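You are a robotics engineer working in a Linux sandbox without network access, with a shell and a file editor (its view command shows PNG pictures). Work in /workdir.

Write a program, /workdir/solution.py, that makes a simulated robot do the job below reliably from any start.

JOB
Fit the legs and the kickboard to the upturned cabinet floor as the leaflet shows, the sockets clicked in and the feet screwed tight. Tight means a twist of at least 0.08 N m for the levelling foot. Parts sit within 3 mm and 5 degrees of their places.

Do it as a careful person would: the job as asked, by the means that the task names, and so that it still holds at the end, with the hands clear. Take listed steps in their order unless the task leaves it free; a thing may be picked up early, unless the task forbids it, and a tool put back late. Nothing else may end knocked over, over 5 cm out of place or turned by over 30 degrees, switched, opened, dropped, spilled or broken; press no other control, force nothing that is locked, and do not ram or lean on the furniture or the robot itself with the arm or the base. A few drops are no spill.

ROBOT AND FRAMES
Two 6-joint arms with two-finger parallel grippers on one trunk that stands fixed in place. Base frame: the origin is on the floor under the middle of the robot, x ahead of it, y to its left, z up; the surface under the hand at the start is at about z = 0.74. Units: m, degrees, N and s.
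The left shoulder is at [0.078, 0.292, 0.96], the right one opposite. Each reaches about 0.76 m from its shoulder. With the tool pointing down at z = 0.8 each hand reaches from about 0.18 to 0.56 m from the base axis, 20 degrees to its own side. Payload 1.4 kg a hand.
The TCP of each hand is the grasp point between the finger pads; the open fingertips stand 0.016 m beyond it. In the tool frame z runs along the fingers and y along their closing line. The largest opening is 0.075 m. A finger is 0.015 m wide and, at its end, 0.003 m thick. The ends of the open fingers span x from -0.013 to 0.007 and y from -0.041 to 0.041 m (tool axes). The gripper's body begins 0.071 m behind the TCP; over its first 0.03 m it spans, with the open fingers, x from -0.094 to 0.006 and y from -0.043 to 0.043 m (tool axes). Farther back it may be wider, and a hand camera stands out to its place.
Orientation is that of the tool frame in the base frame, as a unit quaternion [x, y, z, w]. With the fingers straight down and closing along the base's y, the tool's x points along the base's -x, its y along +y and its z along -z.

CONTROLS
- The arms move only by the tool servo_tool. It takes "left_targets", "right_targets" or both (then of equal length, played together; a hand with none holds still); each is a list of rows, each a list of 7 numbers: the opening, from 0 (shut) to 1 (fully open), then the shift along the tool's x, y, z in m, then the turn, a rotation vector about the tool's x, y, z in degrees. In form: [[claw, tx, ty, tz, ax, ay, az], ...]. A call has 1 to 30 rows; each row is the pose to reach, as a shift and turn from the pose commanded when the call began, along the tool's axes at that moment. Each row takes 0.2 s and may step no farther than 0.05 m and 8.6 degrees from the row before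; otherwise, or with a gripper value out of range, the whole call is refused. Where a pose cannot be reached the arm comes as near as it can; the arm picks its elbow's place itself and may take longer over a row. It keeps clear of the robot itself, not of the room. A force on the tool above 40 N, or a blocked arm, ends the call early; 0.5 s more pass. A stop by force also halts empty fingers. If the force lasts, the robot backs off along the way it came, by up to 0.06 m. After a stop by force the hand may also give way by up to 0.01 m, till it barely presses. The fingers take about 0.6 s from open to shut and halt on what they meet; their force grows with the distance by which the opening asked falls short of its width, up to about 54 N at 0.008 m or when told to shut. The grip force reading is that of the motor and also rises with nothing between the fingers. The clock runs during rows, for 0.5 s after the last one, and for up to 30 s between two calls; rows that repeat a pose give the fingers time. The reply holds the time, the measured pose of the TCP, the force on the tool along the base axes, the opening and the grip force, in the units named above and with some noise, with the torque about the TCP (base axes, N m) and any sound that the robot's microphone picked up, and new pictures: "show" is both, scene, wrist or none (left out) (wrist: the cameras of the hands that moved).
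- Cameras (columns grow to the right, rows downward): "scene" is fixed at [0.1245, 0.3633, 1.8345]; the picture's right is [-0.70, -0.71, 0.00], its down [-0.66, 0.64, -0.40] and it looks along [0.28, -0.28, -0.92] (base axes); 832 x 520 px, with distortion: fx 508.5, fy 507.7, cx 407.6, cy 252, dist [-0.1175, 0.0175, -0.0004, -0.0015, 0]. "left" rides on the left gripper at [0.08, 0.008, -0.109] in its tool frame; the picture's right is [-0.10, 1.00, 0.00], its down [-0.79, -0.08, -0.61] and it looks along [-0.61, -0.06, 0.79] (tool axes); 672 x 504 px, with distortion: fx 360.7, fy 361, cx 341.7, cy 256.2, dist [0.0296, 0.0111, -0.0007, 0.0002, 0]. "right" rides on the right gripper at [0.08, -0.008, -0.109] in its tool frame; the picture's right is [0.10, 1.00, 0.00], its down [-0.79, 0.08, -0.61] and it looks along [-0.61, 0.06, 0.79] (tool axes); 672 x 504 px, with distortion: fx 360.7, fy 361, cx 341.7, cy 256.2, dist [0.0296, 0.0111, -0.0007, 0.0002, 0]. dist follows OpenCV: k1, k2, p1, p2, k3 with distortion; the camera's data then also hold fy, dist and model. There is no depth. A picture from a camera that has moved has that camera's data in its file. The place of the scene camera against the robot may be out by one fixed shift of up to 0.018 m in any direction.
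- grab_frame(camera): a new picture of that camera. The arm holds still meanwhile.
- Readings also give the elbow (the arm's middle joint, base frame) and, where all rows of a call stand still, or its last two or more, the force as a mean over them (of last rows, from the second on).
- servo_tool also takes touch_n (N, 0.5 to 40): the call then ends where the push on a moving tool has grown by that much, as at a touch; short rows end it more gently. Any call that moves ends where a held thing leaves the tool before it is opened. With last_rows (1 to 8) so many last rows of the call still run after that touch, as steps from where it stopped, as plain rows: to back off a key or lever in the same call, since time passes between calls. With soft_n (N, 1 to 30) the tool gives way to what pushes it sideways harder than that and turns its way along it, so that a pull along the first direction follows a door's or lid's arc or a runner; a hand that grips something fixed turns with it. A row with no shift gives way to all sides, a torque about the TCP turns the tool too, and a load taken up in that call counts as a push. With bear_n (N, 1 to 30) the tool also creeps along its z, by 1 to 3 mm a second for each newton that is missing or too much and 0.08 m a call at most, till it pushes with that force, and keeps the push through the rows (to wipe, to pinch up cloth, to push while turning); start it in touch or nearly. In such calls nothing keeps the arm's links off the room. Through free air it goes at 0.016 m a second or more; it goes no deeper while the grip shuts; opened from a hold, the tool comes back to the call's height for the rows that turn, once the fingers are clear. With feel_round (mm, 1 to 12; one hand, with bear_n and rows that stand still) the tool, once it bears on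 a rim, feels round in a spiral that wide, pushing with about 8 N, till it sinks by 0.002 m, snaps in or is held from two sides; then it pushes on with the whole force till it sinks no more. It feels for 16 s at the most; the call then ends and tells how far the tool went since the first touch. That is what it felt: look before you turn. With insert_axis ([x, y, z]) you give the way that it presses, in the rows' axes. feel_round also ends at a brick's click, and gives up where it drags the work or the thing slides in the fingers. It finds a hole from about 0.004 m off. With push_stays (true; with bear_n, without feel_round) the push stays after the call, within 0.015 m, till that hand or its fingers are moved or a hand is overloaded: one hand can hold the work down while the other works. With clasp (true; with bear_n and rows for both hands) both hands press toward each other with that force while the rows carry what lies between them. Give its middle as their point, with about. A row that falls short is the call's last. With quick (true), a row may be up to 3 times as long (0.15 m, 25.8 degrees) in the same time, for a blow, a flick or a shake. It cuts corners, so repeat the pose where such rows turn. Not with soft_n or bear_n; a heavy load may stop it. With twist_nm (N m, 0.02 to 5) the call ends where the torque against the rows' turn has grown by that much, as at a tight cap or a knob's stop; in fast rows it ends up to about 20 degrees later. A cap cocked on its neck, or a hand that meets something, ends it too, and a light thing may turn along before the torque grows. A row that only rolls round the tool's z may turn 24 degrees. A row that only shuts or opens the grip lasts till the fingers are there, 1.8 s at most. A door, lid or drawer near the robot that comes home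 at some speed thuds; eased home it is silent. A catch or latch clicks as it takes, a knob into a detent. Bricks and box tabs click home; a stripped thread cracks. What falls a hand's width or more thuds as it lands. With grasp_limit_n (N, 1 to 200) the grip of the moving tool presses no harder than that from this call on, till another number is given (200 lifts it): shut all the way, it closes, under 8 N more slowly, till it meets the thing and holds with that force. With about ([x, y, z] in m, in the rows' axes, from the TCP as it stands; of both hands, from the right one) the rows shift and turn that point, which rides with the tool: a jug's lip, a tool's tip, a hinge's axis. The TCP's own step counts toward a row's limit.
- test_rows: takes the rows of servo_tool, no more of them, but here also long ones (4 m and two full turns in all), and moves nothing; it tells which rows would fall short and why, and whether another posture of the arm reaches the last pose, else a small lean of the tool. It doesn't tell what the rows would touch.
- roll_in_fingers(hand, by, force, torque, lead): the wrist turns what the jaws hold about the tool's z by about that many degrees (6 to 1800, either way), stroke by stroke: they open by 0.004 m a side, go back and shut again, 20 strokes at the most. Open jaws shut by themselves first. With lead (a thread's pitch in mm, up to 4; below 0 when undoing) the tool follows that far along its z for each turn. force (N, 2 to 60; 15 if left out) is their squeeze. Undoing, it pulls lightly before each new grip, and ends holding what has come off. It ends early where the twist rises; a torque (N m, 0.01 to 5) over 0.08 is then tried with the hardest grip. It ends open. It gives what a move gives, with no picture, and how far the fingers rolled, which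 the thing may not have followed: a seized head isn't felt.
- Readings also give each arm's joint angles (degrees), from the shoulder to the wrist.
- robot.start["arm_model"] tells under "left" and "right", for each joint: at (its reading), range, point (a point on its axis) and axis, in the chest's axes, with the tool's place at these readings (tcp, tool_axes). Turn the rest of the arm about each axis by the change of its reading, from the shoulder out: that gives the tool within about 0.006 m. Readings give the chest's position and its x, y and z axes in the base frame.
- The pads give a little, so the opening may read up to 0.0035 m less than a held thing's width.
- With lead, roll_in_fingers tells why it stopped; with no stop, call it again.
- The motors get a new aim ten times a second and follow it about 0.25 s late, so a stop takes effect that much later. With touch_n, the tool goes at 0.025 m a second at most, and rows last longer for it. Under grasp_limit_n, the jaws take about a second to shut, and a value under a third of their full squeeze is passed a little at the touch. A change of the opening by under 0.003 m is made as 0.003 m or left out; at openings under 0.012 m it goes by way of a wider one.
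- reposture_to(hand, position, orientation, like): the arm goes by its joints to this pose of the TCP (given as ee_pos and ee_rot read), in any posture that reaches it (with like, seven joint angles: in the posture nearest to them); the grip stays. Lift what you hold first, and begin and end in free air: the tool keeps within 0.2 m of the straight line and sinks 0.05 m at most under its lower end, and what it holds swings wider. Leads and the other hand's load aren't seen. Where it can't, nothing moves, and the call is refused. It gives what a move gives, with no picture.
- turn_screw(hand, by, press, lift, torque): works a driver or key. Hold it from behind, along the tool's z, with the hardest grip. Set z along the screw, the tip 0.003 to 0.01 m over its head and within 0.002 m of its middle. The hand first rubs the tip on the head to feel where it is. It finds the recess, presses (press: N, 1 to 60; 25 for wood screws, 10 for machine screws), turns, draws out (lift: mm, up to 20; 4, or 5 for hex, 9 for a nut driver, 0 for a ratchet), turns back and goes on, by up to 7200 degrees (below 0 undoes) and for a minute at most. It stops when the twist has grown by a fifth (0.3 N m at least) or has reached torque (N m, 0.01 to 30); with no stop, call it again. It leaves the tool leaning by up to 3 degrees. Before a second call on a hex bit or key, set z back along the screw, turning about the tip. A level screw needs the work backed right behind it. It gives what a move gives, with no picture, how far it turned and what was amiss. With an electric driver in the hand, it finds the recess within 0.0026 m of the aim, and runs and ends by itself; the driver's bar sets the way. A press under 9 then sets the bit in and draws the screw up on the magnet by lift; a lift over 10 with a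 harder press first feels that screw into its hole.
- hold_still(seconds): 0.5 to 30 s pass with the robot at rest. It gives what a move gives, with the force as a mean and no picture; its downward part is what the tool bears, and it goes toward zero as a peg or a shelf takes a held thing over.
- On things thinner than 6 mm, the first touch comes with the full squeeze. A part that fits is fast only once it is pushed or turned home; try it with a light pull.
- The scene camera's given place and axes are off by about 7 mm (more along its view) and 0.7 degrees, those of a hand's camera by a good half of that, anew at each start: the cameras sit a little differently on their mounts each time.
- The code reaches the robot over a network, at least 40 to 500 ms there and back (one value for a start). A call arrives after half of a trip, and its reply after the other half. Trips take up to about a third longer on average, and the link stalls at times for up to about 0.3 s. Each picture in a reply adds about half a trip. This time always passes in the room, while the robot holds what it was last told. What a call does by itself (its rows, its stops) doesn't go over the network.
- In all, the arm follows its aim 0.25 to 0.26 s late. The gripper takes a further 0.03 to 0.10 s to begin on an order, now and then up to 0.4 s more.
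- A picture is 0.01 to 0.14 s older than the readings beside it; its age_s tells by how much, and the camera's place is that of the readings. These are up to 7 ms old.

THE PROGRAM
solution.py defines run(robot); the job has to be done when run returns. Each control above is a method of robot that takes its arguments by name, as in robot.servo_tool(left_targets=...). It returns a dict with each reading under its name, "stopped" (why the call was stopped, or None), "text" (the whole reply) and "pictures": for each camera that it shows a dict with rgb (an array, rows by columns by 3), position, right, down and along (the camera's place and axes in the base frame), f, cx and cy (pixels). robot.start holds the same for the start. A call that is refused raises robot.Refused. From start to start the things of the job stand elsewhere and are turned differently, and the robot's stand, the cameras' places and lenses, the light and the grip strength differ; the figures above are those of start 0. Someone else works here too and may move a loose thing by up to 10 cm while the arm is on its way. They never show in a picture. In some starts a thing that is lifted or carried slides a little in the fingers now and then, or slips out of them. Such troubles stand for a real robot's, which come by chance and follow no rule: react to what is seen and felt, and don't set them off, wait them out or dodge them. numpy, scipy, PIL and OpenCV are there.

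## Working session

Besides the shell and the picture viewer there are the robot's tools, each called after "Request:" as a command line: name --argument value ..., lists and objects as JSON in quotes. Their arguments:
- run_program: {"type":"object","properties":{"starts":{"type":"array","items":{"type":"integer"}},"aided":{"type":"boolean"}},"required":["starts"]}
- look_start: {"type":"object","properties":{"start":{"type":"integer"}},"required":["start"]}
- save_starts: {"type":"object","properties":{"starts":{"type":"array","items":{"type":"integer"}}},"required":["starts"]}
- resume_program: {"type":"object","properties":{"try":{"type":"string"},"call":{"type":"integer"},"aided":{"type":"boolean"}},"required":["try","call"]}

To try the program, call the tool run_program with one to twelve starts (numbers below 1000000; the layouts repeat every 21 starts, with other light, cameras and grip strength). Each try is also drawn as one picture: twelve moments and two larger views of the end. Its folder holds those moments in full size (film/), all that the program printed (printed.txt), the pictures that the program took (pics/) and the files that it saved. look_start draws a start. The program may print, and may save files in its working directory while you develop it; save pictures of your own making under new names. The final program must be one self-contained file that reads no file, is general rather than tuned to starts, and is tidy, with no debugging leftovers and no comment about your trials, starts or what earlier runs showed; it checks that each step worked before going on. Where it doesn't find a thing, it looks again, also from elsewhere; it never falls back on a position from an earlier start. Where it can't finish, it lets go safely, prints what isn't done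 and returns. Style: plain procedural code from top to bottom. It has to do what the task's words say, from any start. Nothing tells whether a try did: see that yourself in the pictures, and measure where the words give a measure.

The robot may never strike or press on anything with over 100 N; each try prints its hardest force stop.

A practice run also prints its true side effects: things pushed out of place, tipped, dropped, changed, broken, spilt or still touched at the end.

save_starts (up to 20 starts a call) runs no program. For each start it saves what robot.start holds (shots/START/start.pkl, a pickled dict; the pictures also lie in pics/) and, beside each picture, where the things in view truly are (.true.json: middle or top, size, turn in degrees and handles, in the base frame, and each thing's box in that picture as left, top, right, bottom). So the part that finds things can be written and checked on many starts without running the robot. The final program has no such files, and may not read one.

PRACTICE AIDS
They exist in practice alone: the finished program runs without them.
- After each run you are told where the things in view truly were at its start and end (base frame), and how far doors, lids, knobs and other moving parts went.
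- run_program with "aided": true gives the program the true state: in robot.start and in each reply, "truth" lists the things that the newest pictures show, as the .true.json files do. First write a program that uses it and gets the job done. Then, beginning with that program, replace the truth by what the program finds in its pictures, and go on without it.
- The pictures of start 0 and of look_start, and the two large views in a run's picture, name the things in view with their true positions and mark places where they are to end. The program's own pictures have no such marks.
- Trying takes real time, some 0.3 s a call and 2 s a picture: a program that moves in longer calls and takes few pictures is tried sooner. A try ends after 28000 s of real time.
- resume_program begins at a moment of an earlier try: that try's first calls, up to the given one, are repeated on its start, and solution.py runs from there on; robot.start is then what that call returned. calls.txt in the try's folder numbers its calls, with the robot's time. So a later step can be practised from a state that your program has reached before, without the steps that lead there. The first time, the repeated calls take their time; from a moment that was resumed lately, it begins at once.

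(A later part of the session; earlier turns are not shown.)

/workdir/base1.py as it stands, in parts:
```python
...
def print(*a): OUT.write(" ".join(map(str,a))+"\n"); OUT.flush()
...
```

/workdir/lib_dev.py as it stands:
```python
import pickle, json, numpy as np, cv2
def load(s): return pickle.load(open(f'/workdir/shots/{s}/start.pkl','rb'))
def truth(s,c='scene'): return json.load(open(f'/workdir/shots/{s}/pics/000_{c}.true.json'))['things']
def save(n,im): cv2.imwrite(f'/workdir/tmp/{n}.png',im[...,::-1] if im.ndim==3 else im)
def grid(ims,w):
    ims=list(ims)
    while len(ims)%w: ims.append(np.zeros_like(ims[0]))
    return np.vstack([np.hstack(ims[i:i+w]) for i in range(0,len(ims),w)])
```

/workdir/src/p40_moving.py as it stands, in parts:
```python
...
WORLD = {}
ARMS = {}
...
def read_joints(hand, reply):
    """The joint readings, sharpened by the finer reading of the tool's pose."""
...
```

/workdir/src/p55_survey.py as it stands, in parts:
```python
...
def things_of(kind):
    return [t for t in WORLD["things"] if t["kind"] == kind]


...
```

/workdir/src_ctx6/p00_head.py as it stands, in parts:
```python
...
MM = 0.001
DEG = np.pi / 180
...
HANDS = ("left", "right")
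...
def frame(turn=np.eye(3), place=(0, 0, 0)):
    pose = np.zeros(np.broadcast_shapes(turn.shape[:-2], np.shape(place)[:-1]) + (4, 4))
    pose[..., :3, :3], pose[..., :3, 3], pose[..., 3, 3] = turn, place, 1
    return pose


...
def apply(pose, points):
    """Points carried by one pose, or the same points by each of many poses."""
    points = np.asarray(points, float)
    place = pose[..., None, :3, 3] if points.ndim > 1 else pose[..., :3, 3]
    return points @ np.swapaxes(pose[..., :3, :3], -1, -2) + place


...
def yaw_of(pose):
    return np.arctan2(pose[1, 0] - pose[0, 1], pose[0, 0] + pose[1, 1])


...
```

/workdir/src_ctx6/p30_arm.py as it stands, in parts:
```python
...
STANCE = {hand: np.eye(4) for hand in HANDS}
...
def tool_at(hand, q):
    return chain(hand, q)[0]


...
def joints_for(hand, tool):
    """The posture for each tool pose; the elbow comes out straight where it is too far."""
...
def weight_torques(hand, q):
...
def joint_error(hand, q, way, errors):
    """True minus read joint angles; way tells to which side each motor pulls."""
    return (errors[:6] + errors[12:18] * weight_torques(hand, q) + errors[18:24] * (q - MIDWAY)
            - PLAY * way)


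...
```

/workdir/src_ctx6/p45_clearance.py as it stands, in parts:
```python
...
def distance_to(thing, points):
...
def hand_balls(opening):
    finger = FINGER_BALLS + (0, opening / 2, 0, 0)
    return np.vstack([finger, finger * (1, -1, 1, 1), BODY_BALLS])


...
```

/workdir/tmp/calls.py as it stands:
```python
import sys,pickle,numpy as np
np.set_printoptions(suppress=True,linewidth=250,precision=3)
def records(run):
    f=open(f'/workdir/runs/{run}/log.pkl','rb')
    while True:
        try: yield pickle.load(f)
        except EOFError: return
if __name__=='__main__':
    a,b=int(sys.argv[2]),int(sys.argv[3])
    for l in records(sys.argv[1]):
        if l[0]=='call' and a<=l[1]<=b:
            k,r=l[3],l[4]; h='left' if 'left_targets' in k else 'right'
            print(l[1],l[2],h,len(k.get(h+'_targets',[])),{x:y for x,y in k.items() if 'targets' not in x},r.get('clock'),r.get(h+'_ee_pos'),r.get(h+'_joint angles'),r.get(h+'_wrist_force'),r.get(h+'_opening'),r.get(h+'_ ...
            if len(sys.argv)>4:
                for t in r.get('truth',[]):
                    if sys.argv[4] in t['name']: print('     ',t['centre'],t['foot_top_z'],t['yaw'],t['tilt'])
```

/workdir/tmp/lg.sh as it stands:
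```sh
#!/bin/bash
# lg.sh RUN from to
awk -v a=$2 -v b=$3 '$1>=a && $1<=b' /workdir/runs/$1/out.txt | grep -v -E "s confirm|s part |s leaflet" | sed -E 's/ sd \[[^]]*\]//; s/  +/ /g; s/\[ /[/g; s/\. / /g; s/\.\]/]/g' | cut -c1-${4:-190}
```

```bash
cd /workdir; cat > tmp/lag.py <<'E'
import sys; sys.path.insert(0,'/workdir'); sys.path.insert(0,'/workdir/tmp')
from dev import *
from calls import records
def aims(run):
    """yield call no, hand, rows of aim joints (read frame), q after"""
    cmd={}
    for l in records(run):
        if l[0]=='start':
            for h in HANDS: cmd[h]=tool_at(h,read_joints(h,l[1]))
        if l[0]!='call': continue
        k,r=l[3],l[4]
        if l[2]=='reposture_to': cmd[k['hand']]=frame(Rotation.from_quat(k['orientation']).as_matrix(),k['position'])
        if l[2]!='servo_tool': continue
        for h in HANDS:
            if h+'_targets' in k:
                rows=np.array(k[h+'_targets']); T=cmd[h]@frame(Rotation.from_rotvec(rows[:,4:]*DEG).as_matrix(),rows[:,1:4]); q=read_joints(h,r)
                cmd[h]=tool_at(h,q) if r['stopped'] else T[-1]
                yield l[1],h,joints_for(h,T),q,k,r
if __name__=='__main__':
    a,b=int(sys.argv[2]),int(sys.argv[3]); last={}
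    for n,h,A,q,k,r in aims(sys.argv[1]):
        if a<=n<=b: print(n,h[0],len(A),'q',(q/DEG).round(1),'went',((q-last[h])/DEG).round(1),'lag',((A[-1]-q)/DEG).round(2))
        last[h]=q
E
python3 tmp/lag.py 031_start0 700 733; echo; tmp/lg.sh 031_start9 380 410 | grep -E "hover"; python3 tmp/lag.py 031_start9 381 404
```

```text
700 r 7 q [57.  53.3 51.  48.6 99.3 22.8] went [ 1.  -0.2  2.1 -3.3  2.1  1.3] lag [ 0.45  0.83  1.04 -1.06  0.76  0.83]
701 r 4 q [57.  53.3 51.  48.8 98.4 22.7] went [-0.   0.  -0.   0.2 -0.9 -0.1] lag [ 0.25  0.66  0.89  1.35 -2.32  0.55]
702 r 7 q [57.  53.3 51.  48.7 98.9 22.8] went [ 0.  -0.   0.  -0.1  0.5  0.1] lag [ 0.2   0.54  0.93 -1.41  0.68  0.65]
703 r 4 q [57.  53.3 51.  49.  98.2 22.7] went [ 0.  -0.  -0.   0.3 -0.7 -0.1] lag [ 0.19  0.49  0.94  2.73 -2.95  0.63]
704 r 7 q [56.9 53.3 51.  48.8 98.6 23. ] went [-0.1 -0.   0.  -0.2  0.4  0.3] lag [ 0.25  0.47  0.92 -1.01  0.67  0.72]
705 r 2 q [56.9 53.3 51.1 48.6 98.6 23. ] went [ 0.   0.   0.1 -0.2 -0.   0. ] lag [ 0.21  1.78  0.81 -0.21 -0.12  0.61]
706 r 8 q [ 57.4  53.3  51.4  48.  100.5  23.8] went [ 0.4  0.   0.3 -0.6  1.9  0.8] lag [ 0.42  1.37  2.4  -1.56  0.18  0.89]
707 r 5 q [55.9 53.1 49.  54.5 95.9 22.7] went [-1.5 -0.3 -2.4  6.4 -4.6 -1.1] lag [-0.49 -1.47 -0.73  0.7  -0.97 -0.74]
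708 r 7 q [56.9 53.3 49.9 50.  98.9 23. ] went [ 1.   0.2  0.9 -4.5  3.   0.3] lag [ 0.54  1.62  0.71 -1.05  0.99  0.97]
709 r 4 q [55.6 53.1 48.9 53.3 96.3 22.1] went [-1.2 -0.2 -1.   3.3 -2.6 -0.9] lag [-0.43 -1.76 -1.8   1.46 -1.   -0.74]
710 r 7 q [56.8 53.4 49.6 49.9 98.7 23. ] went [ 1.2  0.3  0.7 -3.4  2.4  0.9] lag [ 0.54  2.02  0.26 -0.53  1.    0.78]
711 r 4 q [55.6 53.1 48.  53.7 96.7 21.7] went [-1.2 -0.3 -1.6  3.8 -2.  -1.3] lag [-0.44 -1.99 -1.69  1.41 -1.12 -0.63]
712 r 8 q [56.9 54.  48.7 50.9 98.8 22.8] went [ 1.3  0.9  0.7 -2.8  2.1  1.1] lag [ 0.51  1.76  0.79 -1.16  0.88  0.9 ]
713 r 4 q [56.8 54.4 45.3 54.7 98.8 22.8] went [-0.1  0.4 -3.4  3.8 -0.   0. ] lag [ 0.31  1.43 -1.6   1.16  0.4   0.44]
714 r 8 q [ 59.8  37.3  74.8  41.5 100.3  25.3] went [  3.  -17.1  29.5 -13.2   1.5   2.5] lag [ 0.31  1.37  0.81 -0.9   0.87  0.88]
715 r 7 q [56.8 50.8 53.  49.7 99.3 23.5] went [ -3.1  13.5 -21.8   8.2  -1.   -1.8] lag [-0.2   0.58  0.16 -2.   -0.67 -0.53]
716 r 3 q [56.1 50.7 53.8 48.  98.2 22.2] went [-0.7 -0.1  0.8 -1.7 -1.1 -1.3] lag [-0.32 -1.6   0.86 -1.2  -0.85 -0.52]
717 r 7 q [ 57.3  50.8  55.   45.6 100.1  23.7] went [ 1.3  0.1  1.2 -2.4  1.9  1.5] lag [ 0.47  1.31  0.89 -1.47  1.    0.8 ]
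718 r 4 q [56.  50.7 53.8 47.8 98.1 22.3] went [-1.3 -0.2 -1.3  2.2 -2.  -1.4] lag [-0.41 -2.06 -1.21  1.17 -1.03 -0.54]
719 r 7 q [ 57.2  51.4  53.7  46.4 100.   23.7] went [ 1.2  0.8 -0.1 -1.4  1.9  1.4] lag [ 0.42  1.27  1.35 -1.4   0.76  0.84]
720 r 4 q [56.  50.2 53.6 48.7 97.8 22.6] went [-1.3 -1.2 -0.   2.4 -2.2 -1.1] lag [-0.45 -1.97 -0.99  1.39 -0.91 -0.86]
721 r 7 q [57.3 51.3 53.7 46.6 99.9 23.8] went [ 1.3  1.2  0.  -2.1  2.1  1.2] lag [ 0.32  1.44  1.41 -1.45  0.71  0.69]
722 r 4 q [55.9 50.7 53.  49.8 97.8 22.3] went [-1.4 -0.6 -0.7  3.2 -2.1 -1.5] lag [-0.4  -2.46 -0.98  0.98 -0.96 -0.76]
723 r 8 q [56.9 51.3 54.  46.4 99.3 23.5] went [ 1.1  0.6  1.1 -3.4  1.5  1.2] lag [ 0.62  1.7   0.86 -1.15  1.15  0.93]
724 r 4 q [56.9 51.2 51.3 49.9 99.3 23.4] went [-0.1 -0.1 -2.7  3.5 -0.  -0.1] lag [ 0.3   0.59 -0.93  0.8   0.52  0.48]
725 r 8 q [ 60.4  36.6  78.1  38.7 101.5  26.1] went [  3.5 -14.6  26.8 -11.2   2.2   2.7] lag [ 0.16  0.83  0.71 -1.18  0.79  0.8 ]
726 r 7 q [56.7 50.2 53.8 48.4 99.8 23.6] went [ -3.6  13.6 -24.3   9.7  -1.7  -2.5] lag [-0.16  0.48  0.39 -2.09 -0.84 -0.8 ]
727 r 3 q [56.1 50.1 55.3 46.5 98.3 22.2] went [-0.6 -0.1  1.5 -1.9 -1.5 -1.4] lag [-0.35 -1.56  0.31 -0.99 -0.9  -0.69]
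728 r 7 q [ 57.4  50.2  55.8  44.2 100.3  23.9] went [ 1.3  0.1  0.5 -2.3  2.   1.7] lag [ 0.28  1.35  0.89 -1.21  0.76  0.6 ]
729 r 4 q [55.8 50.  54.5 47.  97.7 22. ] went [-1.6 -0.2 -1.3  2.8 -2.6 -1.9] lag [-0.27 -1.71 -1.28  1.   -0.77 -0.51]
730 r 7 q [57.  50.6 55.5 45.  99.8 23.7] went [ 1.2  0.5  1.  -2.   2.1  1.7] lag [ 0.46  1.85  0.19 -0.99  0.77  0.73]
731 r 4 q [56.1 50.3 53.8 48.1 97.8 22.5] went [-1.  -0.2 -1.7  3.1 -2.  -1.2] lag [-0.43 -2.35 -0.99  0.84 -0.84 -0.9 ]
732 r 7 q [57.2 51.4 54.8 45.6 99.6 23.7] went [ 1.1  1.   1.  -2.5  1.8  1.2] lag [ 0.39  1.13  0.9  -1.5   0.86  0.66]
733 r 2 q [57.2 51.5 54.8 45.6 99.6 23.7] went [-0.   0.2  0.  -0.   0.   0. ] lag [ 0.2   1.77  0.28 -0.81  0.41  0.3 ]

388 1096s hover foot 0 11.42 [6.3 -2.3 0 ]
390 1100s hover foot 0 11.4 [1.2 0.4 0 ]
392 1105s hover foot 0 12.3 [0.2 -0.4 0 ]
394 1109s hover foot 0 12.49 [-0.4 -2 0 ]
399 1120s hover foot 0 16 [2.1 -0.7 0 ]
401 1125s hover foot 0 11.95 [0.5 -1.1 0 ]
403 1129s hover foot 0 14.96 [1 -2.4 0 ]
405 1134s hover foot 0 15.88 [-0.8 0.1 0 ]
410 1145s hover foot 0 15.83 [3.8 -0.3 0 ]
381 r 8 q [11.7 70.5 36.4 51.6 88.8 -2.8] went [ 0.9 -0.8  1.6 -3.2  1.2  1.4] lag [ 0.45  0.35  1.62 -2.04  1.34  0.88]
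382 r 6 q [11.7 70.4 36.7 51.2 89.1 -2.6] went [ 0.  -0.1  0.3 -0.4  0.3  0.2] lag [ 0.43  0.45  1.33 -1.63  1.04  0.68]
383 r 7 q [11.7 73.7 27.6 59.3 89.1 -2.6] went [-0.   3.3 -9.1  8.1  0.   0. ] lag [ 0.15 -1.4  -0.49  1.74  0.63  0.34]
384 r 9 q [27.6 48.5 48.1 58.2 89.4 -0.6] went [ 16.  -25.1  20.5  -1.1   0.3   2. ] lag [-0.02 -2.41  0.03  1.1   1.5   0.76]
385 r 8 q [48.9 37.6 69.4 53.1 91.4  2.5] went [ 21.3 -11.   21.3  -5.1   2.    3.1] lag [-0.17 -1.89  0.76 -1.63  1.11  0.77]
386 r 7 q [43.  47.  49.9 61.9 91.8 -0.9] went [ -5.9   9.4 -19.5   8.8   0.4  -3.4] lag [-0.18 -0.81  0.19 -2.47  1.11 -0.82]
387 r 3 q [42.8 46.4 51.1 60.3 90.1 -2.1] went [-0.2 -0.6  1.2 -1.6 -1.7 -1.2] lag [-0.55 -2.65  1.33 -2.05 -1.39 -0.8 ]
388 r 7 q [43.4 46.2 53.8 56.4 91.6 -0.7] went [ 0.6 -0.2  2.7 -3.9  1.5  1.4] lag [ 0.52  0.64  0.31 -0.95  1.25  0.94]
389 r 4 q [43.  46.3 53.4 58.  90.1 -1.3] went [-0.4  0.1 -0.4  1.6 -1.5 -0.6] lag [-0.54 -2.38 -1.22  1.14 -1.36 -1.05]
390 r 7 q [44.1 46.3 53.7 56.8 91.9 -0.1] went [ 1.1 -0.   0.3 -1.2  1.8  1.2] lag [ 0.37  0.72  0.98 -1.6   1.17  0.89]
391 r 4 q [42.9 46.2 52.3 59.7 89.9 -1.4] went [-1.2 -0.1 -1.4  2.9 -2.  -1.3] lag [-0.47 -2.43 -0.94  1.04 -1.19 -0.97]
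392 r 7 q [44.1 46.  54.  56.8 91.9 -0. ] went [ 1.2 -0.2  1.7 -2.9  2.   1.4] lag [ 0.42  1.53  0.52 -1.2   1.19  0.89]
393 r 4 q [42.9 46.2 52.6 59.9 90.1 -1.5] went [-1.2  0.2 -1.4  3.1 -1.8 -1.5] lag [-0.49 -1.51 -1.31  1.12 -1.37 -1.02]
394 r 7 q [43.9 46.1 53.6 57.5 91.5 -0.3] went [ 1.  -0.1  1.  -2.4  1.4  1.2] lag [ 0.66  1.15  0.74 -1.77  1.55  1.04]
395 r 3 q [43.8 46.2 52.5 58.9 91.5 -0.3] went [-0.   0.1 -1.1  1.4 -0.  -0. ] lag [ 0.31  0.73 -2.14  1.61  0.73  0.49]
396 r 7 q [50.  37.1 68.6 53.7 94.2  4.9] went [ 6.2 -9.1 16.1 -5.2  2.7  5.2] lag [ 0.04 -2.3   1.22 -1.71  1.39  0.85]
397 r 7 q [43.3 46.6 48.6 63.4 90.8 -2. ] went [ -6.7   9.5 -19.9   9.7  -3.4  -6.9] lag [-0.19 -0.86  1.9  -4.06 -1.21 -0.86]
398 r 3 q [43.  46.1 52.5 59.1 89.2 -3.1] went [-0.3 -0.5  3.9 -4.3 -1.6 -1.1] lag [-0.61 -2.69  1.24 -1.79 -1.18 -0.96]
399 r 7 q [43.8 46.1 53.  57.3 91.2 -1.7] went [ 0.8 -0.   0.5 -1.8  2.   1.4] lag [ 0.45  0.5   1.83 -2.27  1.32  0.88]
400 r 4 q [42.8 45.1 52.9 57.7 89.2 -3.2] went [-1.  -1.  -0.1  0.4 -2.  -1.5] lag [-0.57 -2.15  0.15  0.92 -1.29 -0.95]
401 r 7 q [43.9 45.7 54.6 56.3 91.1 -1.6] went [ 1.1  0.6  1.7 -1.4  1.9  1.6] lag [ 0.44  1.38  0.95 -1.71  1.22  0.73]
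402 r 4 q [42.6 45.8 53.4 59.4 89.1 -3.3] went [-1.3  0.1 -1.2  3.1 -2.  -1.7] lag [-0.43 -2.52 -0.9   0.84 -1.28 -0.87]
403 r 7 q [43.7 45.7 53.9 57.  90.8 -2.1] went [ 1.1 -0.1  0.5 -2.5  1.7  1.2] lag [ 0.7   0.89  1.1  -1.88  1.46  1.14]
404 r 3 q [42.5 45.9 53.  59.9 89.1 -3.3] went [-1.2  0.1 -0.9  2.9 -1.7 -1.2] lag [-0.24 -1.62 -1.28  0.92 -1.23 -0.76]
```

```bash
cd /workdir && export OMP_NUM_THREADS=1 OPENBLAS_NUM_THREADS=1 && cat > tmp/lag2.py <<'E'
from lag import *
data={}
for run in ['031_start0','031_start2','031_start9','031_start12']:
    last={}; lastaim={}
    for n,h,A,q,k,r in aims(run):
        if h in last and not r['stopped']:
            rest=0
            while rest<len(A)-1 and np.abs(A[-1-rest-1]-A[-1]).max()<1e-4: rest+=1
            full=np.vstack([lastaim[h],A]); d=np.diff(full,axis=0)
            way=np.zeros(6); run_len=np.zeros(6); speed=np.zeros(6)
            for j in range(6):
                nz=np.nonzero(np.abs(d[:,j])>.02*DEG)[0]
                if len(nz):
                    way[j]=np.sign(d[nz[-1],j]); i=nz[-1]; speed[j]=abs(d[i,j])
                    while i>=0 and d[i,j]*way[j]>=-.02*DEG: run_len[j]+=d[i,j]*way[j]; i-=1
            data.setdefault((run,h),[]).append(dict(n=n,q=q,went=q-last[h],lag=A[-1]-q,way=way,len=run_len,speed=speed,rest=rest,tau=weight_torques(h,q),z=tool_at(h,q)[2,3],rows=len(A),F=r.get(h+'_mean force',r[h+'_wrist_force']),o=r[h+'_opening'],gf=r[h+'_grasp_force'],show='show' in k,kw=set(k)))
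        last[h]=q; lastaim[h]=q if r['stopped'] else A[-1]
pickle.dump(data,open('/workdir/tmp/lag.pkl','wb'))
E
cd tmp && python3 lag2.py && cat > lag3.py <<'E'
import pickle,numpy as np
np.set_printoptions(suppress=True,linewidth=200,precision=2)
DEG=np.pi/180
data=pickle.load(open('lag.pkl','rb'))
for j in (0,1,2,3,4):
  print('J',j+1)
  for key,D in data.items():
    D=[d for d in D if d['rest']>=2 and d['show'] and d['len'][j]>(6,2.5)[j!=1]*DEG and abs(d['went'][j])>.5*DEG and d['went'][j]*d['way'][j]>0 and d['q'][2]>34*DEG and (d['gf']<10 or d['rows']>=7)]
    y=np.array([d['lag'][j] for d in D])/DEG; s=np.array([d['way'][j] for d in D]); t=np.array([d['tau'][j] for d in D]); sp=np.array([d['speed'][j] for d in D])/DEG
    out=[]
    for X in (np.c_[s*0+1,s],np.c_[s*0+1,s,t,s*np.abs(t)],np.c_[s*0+1,s,t,s*np.abs(t),s*np.minimum(sp,3)]):
        c=np.linalg.lstsq(X,y,rcond=None)[0]; e=y-X@c; out+=[c,round(e.std(),2)]
    print(key[0][4:],key[1][0],len(D),'tau',np.percentile(t,[5,95]).round(1),*out)
E
python3 lag3.py
```

```text
J 1
start0 r 137 tau [0. 0.] [0.02 0.33] 0.28 [0.02 0.33 0.   0.  ] 0.28 [ 0.02  0.4   0.    0.   -0.03] 0.28
start0 l 152 tau [0. 0.] [0.04 0.32] 0.34 [0.04 0.32 0.   0.  ] 0.34 [0.04 0.29 0.   0.   0.01] 0.34
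start2 r 195 tau [0. 0.] [-0.04  0.24] 0.27 [-0.04  0.24  0.    0.  ] 0.27 [-0.03  0.39  0.    0.   -0.06] 0.26
start2 l 219 tau [0. 0.] [0.12 0.06] 0.34 [0.12 0.06 0.   0.  ] 0.34 [ 0.12  0.25  0.    0.   -0.08] 0.33
start9 r 187 tau [0. 0.] [0.05 0.2 ] 0.45 [0.05 0.2  0.   0.  ] 0.45 [ 0.05  0.35  0.    0.   -0.06] 0.44
start9 l 242 tau [0. 0.] [-0.    0.34] 0.31 [-0.    0.34  0.    0.  ] 0.31 [ 0.    0.45  0.    0.   -0.05] 0.3
start12 r 149 tau [0. 0.] [-0.09  0.24] 0.35 [-0.09  0.24  0.    0.  ] 0.35 [-0.11  0.48  0.    0.   -0.1 ] 0.34
start12 l 175 tau [0. 0.] [0.01 0.14] 0.38 [0.01 0.14 0.   0.  ] 0.38 [ 0.02  0.29  0.    0.   -0.07] 0.37
J 2
start0 r 107 tau [1.2 9.2] [0.02 0.89] 0.36 [ 0.06  0.4  -0.04  0.11] 0.27 [ 0.06  0.42 -0.04  0.11 -0.01] 0.27
start0 l 132 tau [ 0.8 11.8] [-0.    1.01] 0.5 [-0.02  0.33 -0.04  0.13] 0.36 [-0.02  0.37 -0.04  0.13 -0.02] 0.36
start2 r 153 tau [1.1 9.1] [0.08 0.88] 0.39 [ 0.02  0.27 -0.03  0.14] 0.26 [-0.06  0.5  -0.01  0.14 -0.12] 0.24
start2 l 171 tau [ 0.8 10.8] [0.25 1.15] 0.52 [ 0.26  0.5  -0.04  0.13] 0.37 [ 0.24  0.66 -0.03  0.12 -0.06] 0.37
start9 r 151 tau [ 1.6 10.4] [0.3 1.1] 0.55 [ 0.23  0.3  -0.03  0.16] 0.38 [ 0.23  0.31 -0.03  0.16 -0.01] 0.38
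start9 l 191 tau [ 1.3 11. ] [-0.11  1.12] 0.53 [-0.04  0.32 -0.04  0.13] 0.34 [-0.04  0.37 -0.04  0.13 -0.02] 0.34
start12 r 119 tau [ 1.3 10.9] [-0.01  1.2 ] 0.49 [ 0.22  0.67 -0.06  0.1 ] 0.35 [ 0.24  0.56 -0.06  0.1   0.05] 0.35
start12 l 142 tau [ 1.6 12.4] [-0.03  1.28] 0.7 [ 0.21  0.53 -0.06  0.12] 0.53 [ 0.21  0.53 -0.06  0.12  0.  ] 0.53
J 3
start0 r 142 tau [4.7 5.6] [-0.16  1.07] 0.42 [ 0.92 -0.13 -0.22  0.24] 0.42 [ 0.9  -0.27 -0.22  0.25  0.06] 0.41
start0 l 182 tau [3.9 5.6] [-0.22  1.01] 0.44 [ 0.26 -0.45 -0.09  0.3 ] 0.42 [ 0.28 -0.45 -0.1   0.31 -0.02] 0.42
start2 r 183 tau [4.6 5.5] [-0.15  1.17] 0.36 [ 0.22  0.16 -0.08  0.2 ] 0.36 [ 0.2   0.1  -0.07  0.21  0.03] 0.36
start2 l 225 tau [4.7 5.7] [-0.69  1.08] 0.52 [ 0.36  0.56 -0.2   0.1 ] 0.52 [ 0.35  0.34 -0.2   0.1   0.12] 0.51
start9 r 212 tau [4.5 5.5] [-0.87  1.27] 0.76 [-1.46  0.15  0.12  0.22] 0.75 [-1.39 -0.06  0.1   0.22  0.12] 0.74
start9 l 285 tau [4.3 5.6] [-0.14  1.08] 0.67 [ 0.22 -0.45 -0.07  0.31] 0.67 [ 0.17 -0.43 -0.06  0.28  0.05] 0.66
start12 r 149 tau [4.6 5.6] [-0.29  1.12] 0.5 [ 0.86 -1.23 -0.23  0.46] 0.49 [ 0.88 -1.14 -0.23  0.46 -0.03] 0.49
start12 l 191 tau [4.5 5.7] [-0.27  1.16] 0.77 [ 0.15  0.06 -0.08  0.22] 0.77 [ 0.04 -0.   -0.06  0.2   0.07] 0.77
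J 4
start0 r 142 tau [-0.2  0.7] [-0.03  1.01] 0.3 [ 0.02  0.93 -0.1   0.21] 0.3 [ 0.02  0.9  -0.09  0.21  0.02] 0.3
start0 l 200 tau [-0.3  0.7] [-0.02  1.06] 0.41 [ 0.01  1.07 -0.15 -0.06] 0.4 [ 0.    1.04 -0.14 -0.08  0.02] 0.4
start2 r 173 tau [-0.2  0.6] [-0.07  1.26] 0.29 [-0.03  1.09 -0.    0.67] 0.26 [-0.04  1.04  0.02  0.59  0.05] 0.26
start2 l 244 tau [0.  0.9] [0.15 1.12] 0.56 [ 0.09  1.15  0.14 -0.03] 0.55 [ 0.06  1.07  0.18 -0.05  0.05] 0.55
start9 r 201 tau [-0.2  0.7] [-0.11  1.17] 0.59 [-0.06  0.91  0.18  0.99] 0.56 [-0.09  0.76  0.25  0.93  0.12] 0.55
start9 l 309 tau [-0.   0.8] [-0.12  1.38] 0.45 [-0.09  1.3  -0.07  0.24] 0.45 [-0.11  1.22 -0.02  0.27  0.05] 0.44
start12 r 145 tau [-0.1  0.8] [0.06 1.05] 0.49 [ 0.15  0.89 -0.25  0.44] 0.47 [ 0.14  0.87 -0.23  0.44  0.02] 0.47
start12 l 225 tau [0. 1.] [-0.17  1.12] 0.45 [-0.14  1.05 -0.07  0.14] 0.45 [-0.15  0.99 -0.05  0.11  0.05] 0.45
J 5
start0 r 146 tau [-0.4  0.4] [0.04 0.88] 0.14 [ 0.05  0.88 -0.15 -0.07] 0.13 [ 0.05  0.84 -0.15 -0.11  0.02] 0.13
start0 l 190 tau [-0.3  0.4] [-0.01  1.02] 0.18 [ 0.01  0.99 -0.31 -0.02] 0.17 [ 0.02  0.95 -0.3  -0.1   0.03] 0.17
start2 r 190 tau [-0.4  0.4] [0.02 1.13] 0.15 [ 0.02  1.15 -0.16 -0.13] 0.14 [ 0.03  1.03 -0.03 -0.1   0.06] 0.13
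start2 l 241 tau [-0.4  0.4] [0.01 0.87] 0.19 [0.02 0.83 0.06 0.22] 0.19 [0.02 0.76 0.1  0.17 0.05] 0.18
start9 r 202 tau [-0.4  0.4] [0.2  1.26] 0.32 [ 0.21  1.1  -0.74  0.39] 0.25 [ 0.22  1.04 -0.69  0.34  0.05] 0.24
start9 l 282 tau [-0.4  0.4] [0.02 0.89] 0.2 [ 0.03  0.83 -0.15  0.21] 0.19 [ 0.03  0.83 -0.15  0.2   0.01] 0.19
start12 r 149 tau [-0.3  0.4] [0.07 1.2 ] 0.18 [ 0.08  1.19 -0.06  0.03] 0.18 [ 0.08  1.15 -0.02  0.01  0.03] 0.18
start12 l 211 tau [-0.4  0.4] [0.01 1.09] 0.17 [ 0.03  1.05 -0.16  0.12] 0.16 [ 0.03  1.01 -0.14  0.06  0.03] 0.16
```

```bash
cd /workdir/tmp && cat > lag4.py <<'E'
import pickle,numpy as np
np.set_printoptions(suppress=True,linewidth=200,precision=2)
DEG=np.pi/180
data=pickle.load(open('lag.pkl','rb'))
W=np.array([1,1,1,-1,1,1])
for j in (0,1,2,3,4,5):
  print('J',j+1); A=[];B=[]
  for key,D in data.items():
    D=[d for d in D if d['rest']>=2 and d['show'] and d['rows'] in(7,8) and np.abs(d['went']).max()<7*DEG and (d['way']==W)[3:5].all() and d['way'][j]==W[j] and d['went'][j]*W[j]>.35*DEG and d['q'][2]>34*DEG and d['z']<.93]
    if len(D)<8: continue
    y=np.array([d['lag'][j] for d in D])/DEG*W[j]; t=np.array([d['tau'][j] for d in D]); Q=np.array([d['q'] for d in D]); n=np.array([d['n'] for d in D]); went=np.array([d['went'][j] for d in D])/DEG*W[j]
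    X=np.c_[y*0+1,np.abs(t)] if j in(1,2,3) else np.c_[y*0+1]; c=np.linalg.lstsq(X,y,rcond=None)[0]; e=y-X@c
    near=(np.diff(n)<=3)&(np.abs(np.diff(Q,axis=0)).max(1)<3*DEG)
    A+=list(e[:-1][near]); B+=list(e[1:][near])
    print('  ',key[0][4:],key[1][0],len(D),'mean %.2f'%y.mean(),c,'sd %.2f'%e.std(),'corr went %.2f'%np.corrcoef(e,went)[0,1])
  print('  succ corr %.2f'%np.corrcoef(A,B)[0,1],len(A))
E
python3 lag4.py
```

```text
J 1
   start0 r 17 mean 0.47 [0.47] sd 0.10 corr went -0.18
   start0 l 41 mean 0.58 [0.58] sd 0.18 corr went -0.31
   start2 l 35 mean 0.41 [0.41] sd 0.17 corr went -0.46
   start9 r 21 mean 0.48 [0.48] sd 0.15 corr went 0.09
   start9 l 65 mean 0.51 [0.51] sd 0.14 corr went -0.42
   start12 r 10 mean 0.33 [0.33] sd 0.12 corr went -0.59
   start12 l 44 mean 0.37 [0.37] sd 0.09 corr went -0.54
  succ corr 0.28 92
J 2
   start0 r 10 mean 1.49 [0.84 0.06] sd 0.24 corr went -0.46
   start0 l 37 mean 1.29 [0.44 0.09] sd 0.24 corr went -0.47
   start2 l 31 mean 2.32 [-0.46  0.25] sd 1.30 corr went -0.43
   start9 r 12 mean 1.62 [1.55 0.01] sd 0.45 corr went 0.11
   start9 l 58 mean 1.41 [1.11 0.03] sd 0.41 corr went -0.12
   start12 l 42 mean 1.43 [0.74 0.06] sd 0.34 corr went 0.23
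  succ corr 0.88 57
J 3
   start0 r 12 mean 0.87 [0.69 0.03] sd 0.41 corr went 0.45
   start0 l 44 mean 0.83 [0.12 0.16] sd 0.37 corr went -0.28
   start2 l 22 mean 0.04 [ 2.98 -0.58] sd 0.56 corr went -0.49
   start9 r 20 mean 0.63 [-1.85  0.47] sd 0.67 corr went -0.40
   start9 l 51 mean 1.03 [ 1.4  -0.08] sd 0.70 corr went -0.20
   start12 r 10 mean 1.03 [-0.07  0.23] sd 0.41 corr went 0.05
   start12 l 29 mean 0.89 [ 1.32 -0.09] sd 0.45 corr went -0.54
  succ corr 0.51 60
J 4
   start0 r 18 mean 1.22 [1.   0.31] sd 0.25 corr went -0.54
   start0 l 55 mean 1.12 [ 1.45 -1.3 ] sd 0.46 corr went -0.34
   start2 l 37 mean 1.07 [ 1.19 -0.22] sd 1.01 corr went -0.38
   start9 r 22 mean 1.43 [0.19 2.37] sd 0.32 corr went -0.37
   start9 l 76 mean 1.57 [ 1.59 -0.05] sd 0.48 corr went -0.18
   start12 r 13 mean 0.97 [0.77 0.48] sd 0.42 corr went -0.15
   start12 l 53 mean 1.39 [1.37 0.05] sd 0.34 corr went -0.19
  succ corr 0.25 138
J 5
   start0 r 20 mean 0.83 [0.83] sd 0.25 corr went 0.32
   start0 l 53 mean 1.06 [1.06] sd 0.16 corr went -0.14
   start2 l 40 mean 0.77 [0.77] sd 0.41 corr went -0.57
   start9 r 22 mean 1.24 [1.24] sd 0.14 corr went 0.40
   start9 l 76 mean 0.91 [0.91] sd 0.30 corr went -0.22
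   start12 r 13 mean 1.34 [1.34] sd 0.28 corr went 0.08
   start12 l 56 mean 1.11 [1.11] sd 0.15 corr went -0.43
  succ corr 0.49 143
J 6
   start0 r 16 mean 0.76 [0.76] sd 0.15 corr went -0.71
   start0 l 42 mean 0.75 [0.75] sd 0.16 corr went 0.10
   start2 l 32 mean 0.56 [0.56] sd 0.43 corr went -0.38
   start9 r 22 mean 0.92 [0.92] sd 0.17 corr went -0.10
   start9 l 63 mean 0.56 [0.56] sd 0.34 corr went -0.22
   start12 r 10 mean 0.90 [0.9] sd 0.56 corr went -0.19
   start12 l 43 mean 0.73 [0.73] sd 0.11 corr went -0.26
  succ corr 0.82 89
```

```bash
cd /workdir && export OMP_NUM_THREADS=1 OPENBLAS_NUM_THREADS=1; python3 tmp/lag.py 031_start2 266 271; python3 tmp/calls.py 031_start2 266 272 green | grep -v "^2"; python3 tmp/lag.py 031_start2 302 306;python3 tmp/calls.py 031_start2 302 306 green| grep -v "^3";  python3 tmp/lag.py 031_start2 412 424; python3 tmp/calls.py 031_start2 412 424 green | grep -v "^4"; cat > tmp/rows.py <<'E'
from lag import *
for n,h,A,q,k,r in aims(sys.argv[1]):
    if int(sys.argv[2])<=n<=int(sys.argv[3]): print(n,h); print(np.c_[A/DEG,tool_at(h,A)[:,:3,3]/MM].round(1)); print('->',(q/DEG).round(1))
E
cd tmp; python3 rows.py 031_start12 919 920; python3 rows.py 031_start9 787 787;
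```

```text
266 l 9 q [21.3 45.6 50.7 56.4 90.9  0.5] went [-24.1  14.1 -37.6  11.    1.9   2.2] lag [ 0.22  2.15 -2.69  2.21  0.56  0.89]
267 l 9 q [ 1.7 59.7 45.4 40.3 92.9  4.1] went [-19.6  14.1  -5.3 -16.1   2.    3.6] lag [ 0.31 -1.72  1.05 -0.96  0.44  0.69]
268 l 4 q [ 2.6 60.2 47.  37.6 92.2  4.2] went [ 0.9  0.4  1.6 -2.7 -0.7  0.1] lag [ 0.35  2.43 -2.37 -0.79 -0.89  0.24]
269 l 4 q [ 1.4 63.5 42.2 38.4 90.7  2.9] went [-1.2  3.3 -4.8  0.8 -1.5 -1.3] lag [-0.29  2.04 -2.29  1.92 -1.03 -1.02]
270 l 7 q [ 2.2 65.9 41.9 36.7 92.   3.8] went [ 0.9  2.4 -0.3 -1.7  1.3  0.9] lag [ 0.51  2.14  0.36 -1.22  1.    0.75]
271 l 11 q [ 5.9 33.2 30.2 53.6 99.4  0.1] went [  3.6 -32.8 -11.7  16.9   7.4  -3.7] lag [ 0.15 -0.28 -1.78  2.67  0.73 -1.03]
      [0.609, 0.13, 0.803] [0.746, 0.861] -90.0 0
      [0.609, 0.13, 0.804] [0.746, 0.861] -89.0 0
      [0.609, 0.13, 0.804] [0.746, 0.861] -89.0 0
      [0.609, 0.13, 0.803] [0.746, 0.861] -89.0 0
      [0.609, 0.13, 0.803] [0.746, 0.861] -89.0 0
      [0.609, 0.13, 0.803] [0.746, 0.861] -89.0 0
      [0.609, 0.13, 0.803] [0.746, 0.861] -89.0 0
302 l 13 q [ 1.6 57.  51.9 37.6 90.9  2. ] went [ -8.7  77.  -70.2 -17.2 -29.4 -70.1] lag [-0.22  2.09 -2.54  0.54 -0.91 -0.72]
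303 l 3 q [ 1.6 60.7 49.5 36.5 90.9  2.1] went [ 0.   3.7 -2.4 -1.  -0.   0.1] lag [-0.09  2.39 -3.21 -0.26 -0.54  0.87]
304 l 3 q [ 0.4 61.8 45.6 36.7 89.2  0.8] went [-1.2  1.1 -3.9  0.2 -1.7 -1.3] lag [-0.08  2.59 -2.45  2.17 -0.84 -0.7 ]
305 l 7 q [ 1.6 64.1 48.8 34.8 91.   2.4] went [ 1.3  2.3  3.2 -1.9  1.8  1.6] lag [ 0.47  2.29 -0.93 -0.39  0.83  0.71]
306 l 11 q [-11.2  49.5  30.4  54.4  93.7  -1.3] went [-12.9 -14.6 -18.4  19.6   2.7  -3.7] lag [ 0.22 -0.65 -2.62 -0.    0.93 -0.96]
      [0.609, 0.13, 0.803] [0.746, 0.861] -89.0 0
      [0.609, 0.13, 0.803] [0.746, 0.861] -89.0 0
      [0.609, 0.13, 0.803] [0.746, 0.861] -89.0 0
      [0.608, 0.13, 0.804] [0.746, 0.861] -89.0 2
      [0.609, 0.13, 0.803] [0.746, 0.861] -89.0 0
412 l 7 q [  5.8  29.4  73.1  47.9 113.5  36.8] went [ -2.5  49.8 -56.3   2.  -15.9 -21.2] lag [-0.52  1.82 -2.56  2.25 -1.35 -1.69]
413 l 7 q [  3.7  61.   43.   44.6 101.9  21.2] went [ -2.1  31.6 -30.   -3.3 -11.6 -15.6] lag [-0.18 -0.78 -0.4  -0.77 -0.85 -0.63]
414 l 11 q [ -0.4  60.8  42.4  44.1  80.6 -15.9] went [ -4.1  -0.1  -0.6  -0.5 -21.3 -37.1] lag [-0.25 -0.83 -0.51 -0.61 -0.77 -0.9 ]
415 l 4 q [ -0.8  60.2  41.2  44.9  79.1 -18.9] went [-0.4 -0.6 -1.2  0.8 -1.5 -3. ] lag [-0.2   2.55 -2.95  2.26 -0.74 -0.82]
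416 l 6 q [ -0.2  64.8  40.1  41.3  79.7 -17.9] went [ 0.6  4.6 -1.1 -3.6  0.6  1. ] lag [ 0.47  2.72 -2.88  0.26  0.84  0.65]
417 l 3 q [ -1.4  67.1  36.7  43.5  77.9 -19.7] went [-1.2  2.3 -3.4  2.2 -1.8 -1.8] lag [-0.08  2.56 -2.87  2.47 -0.87 -0.85]
418 l 7 q [ -0.5  69.2  36.7  40.   79.  -18. ] went [ 0.9  2.1  0.  -3.5  1.1  1.7] lag [1.04 2.44 0.97 0.51 1.49 0.47]
419 l 5 q [ -1.   67.9  34.2  43.9  77.9 -19.4] went [-0.5 -1.3 -2.6  3.8 -1.1 -1.4] lag [-0.17  0.85 -2.5   3.16 -0.81 -1.02]
420 l 8 q [  0.5  70.9  37.6  41.9  80.  -18.4] went [ 1.5  3.   3.4 -1.9  2.1  1. ] lag [ 0.46  2.02 -1.15 -0.15  0.95  0.84]
421 l 6 q [ -0.7  68.8  33.8  45.4  78.2 -19.5] went [-1.2 -2.1 -3.8  3.5 -1.8 -1.1] lag [-0.32  0.54 -2.84  2.16 -1.07 -0.74]
422 l 7 q [  0.8  71.3  35.4  42.5  80.3 -17.7] went [ 1.5  2.6  1.6 -2.9  2.1  1.8] lag [ 0.27  1.47 -0.6  -0.91  0.59  0.52]
423 l 10 q [ -0.   38.1  39.2  47.3  94.7 -11.1] went [ -0.8 -33.2   3.8   4.8  14.4   6.6] lag [-0.29  0.12 -4.68  3.07  2.02  1.07]
424 l 10 q [ -3.    0.5  54.4  55.6 119.8   5.6] went [ -3.  -37.6  15.2   8.3  25.1  16.7] lag [-0.46  0.19 -0.09  0.63 -2.12 -0.97]
      [0.609, 0.13, 0.803] [0.746, 0.861] -89.0 0
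      [0.609, 0.13, 0.803] [0.746, 0.861] -89.0 0
      [0.609, 0.13, 0.803] [0.746, 0.861] -89.0 0
      [0.609, 0.13, 0.803] [0.746, 0.861] -89.0 0
      [0.609, 0.13, 0.803] [0.746, 0.861] -89.0 0
      [0.609, 0.13, 0.803] [0.746, 0.861] -89.0 0
      [0.61, 0.13, 0.804] [0.746, 0.861] -89.0 0
      [0.609, 0.13, 0.804] [0.746, 0.861] -89.0 0
      [0.601, 0.13, 0.803] [0.744, 0.862] -90.0 10
      [0.601, 0.13, 0.803] [0.744, 0.862] -90.0 10
      [0.601, 0.13, 0.803] [0.744, 0.862] -90.0 10
      [0.601, 0.13, 0.803] [0.744, 0.862] -90.0 10
      [0.601, 0.13, 0.803] [0.744, 0.862] -90.0 10
919 left
[[ -34.3  -25.    73.9   57.7   89.    -2.   285.   452.  1294.7]
 [ -29.9  -21.    71.7   59.3   89.    -2.1  310.4  442.1 1284.3]
 [ -25.4  -17.    69.6   60.9   88.9   -2.1  335.1  429.  1273.1]
 [ -21.   -13.    67.4   62.4   88.8   -2.1  358.8  412.6 1260.8]
 [ -16.5   -9.    65.3   64.    88.8   -2.1  380.9  393.2 1247.7]
 [ -12.1   -5.1   63.1   65.6   88.7   -2.1  401.2  370.9 1233.7]
 [  -7.6   -1.1   61.    67.2   88.6   -2.1  419.1  345.9 1218.8]
 [  -3.2    2.9   58.8   68.8   88.6   -2.2  434.4  318.5 1203.2]
 [   1.2    6.9   56.7   70.3   88.5   -2.2  446.7  289.  1186.7]
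 [   5.7   10.8   54.5   71.9   88.5   -2.2  455.8  257.8 1169.5]
 [  10.1   14.8   52.4   73.5   88.4   -2.2  461.4  225.2 1151.7]
 [  14.6   18.8   50.2   75.1   88.3   -2.2  463.4  191.9 1133.2]]
-> [14.4 18.5 50.1 73.8 89.4 -1.1]
920 left
[[  19.    22.8   48.1   76.7   88.3   -2.3  461.6  158.1 1114.1]
 [  23.5   26.8   45.9   78.2   88.2   -2.3  456.1  124.3 1094.6]
 [  27.9   30.7   43.8   79.8   88.1   -2.3  446.7   91.1 1074.5]
 [  32.3   34.7   41.6   81.4   88.1   -2.3  433.6   58.9 1054.1]
 [  36.8   38.7   39.5   83.    88.    -2.3  416.9   28.1 1033.4]
 [  41.2   42.7   37.3   84.5   87.9   -2.3  396.8   -0.7 1012.4]
 [  45.7   46.6   35.2   86.1   87.9   -2.4  373.5  -27.2  991.3]
 [  50.1   50.6   33.    87.    87.8   -2.4  349.3  -53.3  970. ]
 [  54.6   54.6   30.9   87.    87.8   -2.4  324.4  -79.6  948.1]
 [  59.    58.6   28.7   87.    87.7   -2.4  296.5 -103.1  925.6]
 [  59.    58.6   28.7   87.    87.7   -2.4  296.5 -103.1  925.6]
 [  59.    58.6   28.7   87.    87.7   -2.4  296.5 -103.1  925.6]]
-> [51.6 50.5 31.3 83.9 88.9 -1.2]
787 left
[[ 61.3  15.1 129.1  27.1 114.6  68.  232.7  50.8 809.5]
 [ 61.5  15.4 129.4  25.9 114.9  68.3 233.6  48.7 807.3]
 [ 61.7  15.8 129.7  25.3 115.2  68.6 233.3  48.9 804.8]
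 [ 61.9  16.1 130.   24.7 115.5  68.8 233.   49.2 802.3]
 [ 62.1  16.5 130.3  24.1 115.9  69.1 232.6  49.4 799.9]
 [ 62.1  16.5 130.3  24.1 115.9  69.1 232.6  49.4 799.9]
 [ 62.1  16.5 130.3  24.1 115.9  69.1 232.6  49.4 799.9]]
-> [ 61.4  14.6 128.8  27.2 114.3  68.4]
```

```bash
cd /workdir/tmp && export OMP_NUM_THREADS=1 OPENBLAS_NUM_THREADS=1; cat > t1.py <<'E'
from lag import *
body={"kind":"trunk","pose":np.eye(4)}
for run,ns in (('031_start9',(785,786,787,819,820,821,858,859,860,893,894,895,930,931,932)),):
  for n,h,A,q,k,r in aims(run):
    if n in ns:
        b=hand_balls(.075); g=distance_to(body,apply(tool_at(h,A),b[:,:3]))-b[:,3]
        print(n,(g.min(1)/MM).round(1),(b[g.min(0).argmin()]/MM).round(),[v for kk,v in r.items() if 'reach' in kk])
E
python3 t1.py; cat > st.py <<'E'
import sys; sys.path.insert(0,'/workdir'); sys.path.insert(0,'/workdir/tmp')
import dev as D
from dev import *
from calls import records
for _n in ('dbg','dbg_fit','dbg_arm','dbg_part','dbg_truth','dbg_plan','dbg_state','dbg_views','dbg_world'): setattr(D,_n,lambda *a:None)
def state(run,n):
    for l in records(run):
        if l[0]=='state' and l[1]==n:
            w,a,st=pickle.loads(l[2]); WORLD.clear(); WORLD.update(w,views=[]); ARMS.update(a); STANCE.update(st)
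            for x in ARMS.values(): x['picture']['rgb']=np.zeros((504,672,3),np.uint8)
            return
    raise KeyError
E
cat > t2.py <<'E'
from st import *
from lag import aims
L=list(aims('031_start2'))
for s,ns in ((265,range(267,272)),(414,range(415,424))):
  state('031_start2',s); bd=things_of('board')[0]; print(bd['pose'][:3,3],yaw_of(bd['pose'])/DEG)
  for n,h,A,q,k,r in L:
    if n in ns:
        qt=q+joint_error(h,q,0,ARMS[h]['errors']); b=hand_balls(.052); g=distance_to(bd,apply(tool_at(h,qt),b[:,:3]))-b[:,3]
        print(n,(g.min()/MM).round(1),(b[g.argmin()]/MM).round(),(apply(tool_at(h,qt),b[g.argmin(),:3])/MM).round())
E
python3 t2.py
```

```text
785 [13.6 15.2 12.   9.9] [ -4.  48. -58.  11.] []
786 [ 6.  11.5 11.5] [ -4.  48. -58.  11.] []
787 [ 7.8  7.4  5.   2.  -1.1 -1.1 -1.1] [  78.   -6. -118.   12.] ["row 4 (row 4: the arm would meet the robot's body; short by 0.003 m and 0.0 degrees)"]
819 [19.5 18.4 12.6 10.6] [ -4. -48. -58.  11.] []
820 [13.6 14.  14. ] [ -4. -48. -58.  11.] []
821 [ 6.2  5.3  2.4 -0.4 -3.1 -3.1 -3.1] [  78.   -6. -118.   12.] ["row 3 (row 3: the arm would meet the robot's body; short by 0.003 m and 1.0 degrees)"]
858 [13.8 12.5 11.6 11.3 11.7] [ -3.  48. -42.  10.] []
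859 [11.1 17.3 17.3] [ -4.  48. -58.  11.] []
860 [10.5 10.4  9.6  8.9  8.2  8.2  8.2] [ -4.  48. -58.  11.] []
893 [22.4 22.  20.9] [ -4. -48. -58.  11.] []
894 [28.  31.2 31.2] [ -3. -48. -42.  10.] []
895 [18.8 17.3 14.4 11.4  8.5  8.5  8.5] [  78.   -6. -118.   12.] []
930 [9.7 9.1 5.6 3.8 2.2] [ -4.  48. -58.  11.] []
931 [2.2 7.9 7.9] [ -4.  48. -58.  11.] []
932 [ 9.9  3.5  2.9 -0.1 -3.2 -3.2 -3.2] [  78.    6. -118.   12.] ["row 4 (row 4: the arm would meet the robot's body; short by 0.005 m and 1.0 degrees)"]
[0.607 0.158 0.743] -87.63139472883864
267 21.8 [  0. -33. -28.   7.] [632. 282. 877.]
268 18.1 [  0.  33. -28.   7.] [629. 338. 867.]
269 23.6 [ -3. -36. -42.  10.] [639. 278. 875.]
270 15.8 [ -4. -37. -58.  11.] [635. 270. 869.]
271 306.4 [  5. -28.  14.   2.] [ 611.  271. 1166.]
[0.604 0.154 0.745] -87.3224315267281
415 21.5 [  4. -29.  -8.   4.] [626. 294. 873.]
416 11.0 [ -3. -36. -42.  10.] [623. 286. 871.]
417 9.3 [ -3. -36. -42.  10.] [623. 296. 866.]
418 8.1 [ -4. -37. -58.  11.] [624. 290. 862.]
419 17.1 [ -3. -36. -42.  10.] [629. 292. 872.]
420 -9.2 [ -8. -32. -82.  14.] [607. 289. 864.]
421 9.5 [ -3. -36. -42.  10.] [624. 290. 864.]
422 -1.9 [ -8. -32. -82.  14.] [611. 286. 870.]
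423 215.4 [  5. -28.  14.   2.] [ 634.  324. 1074.]
```

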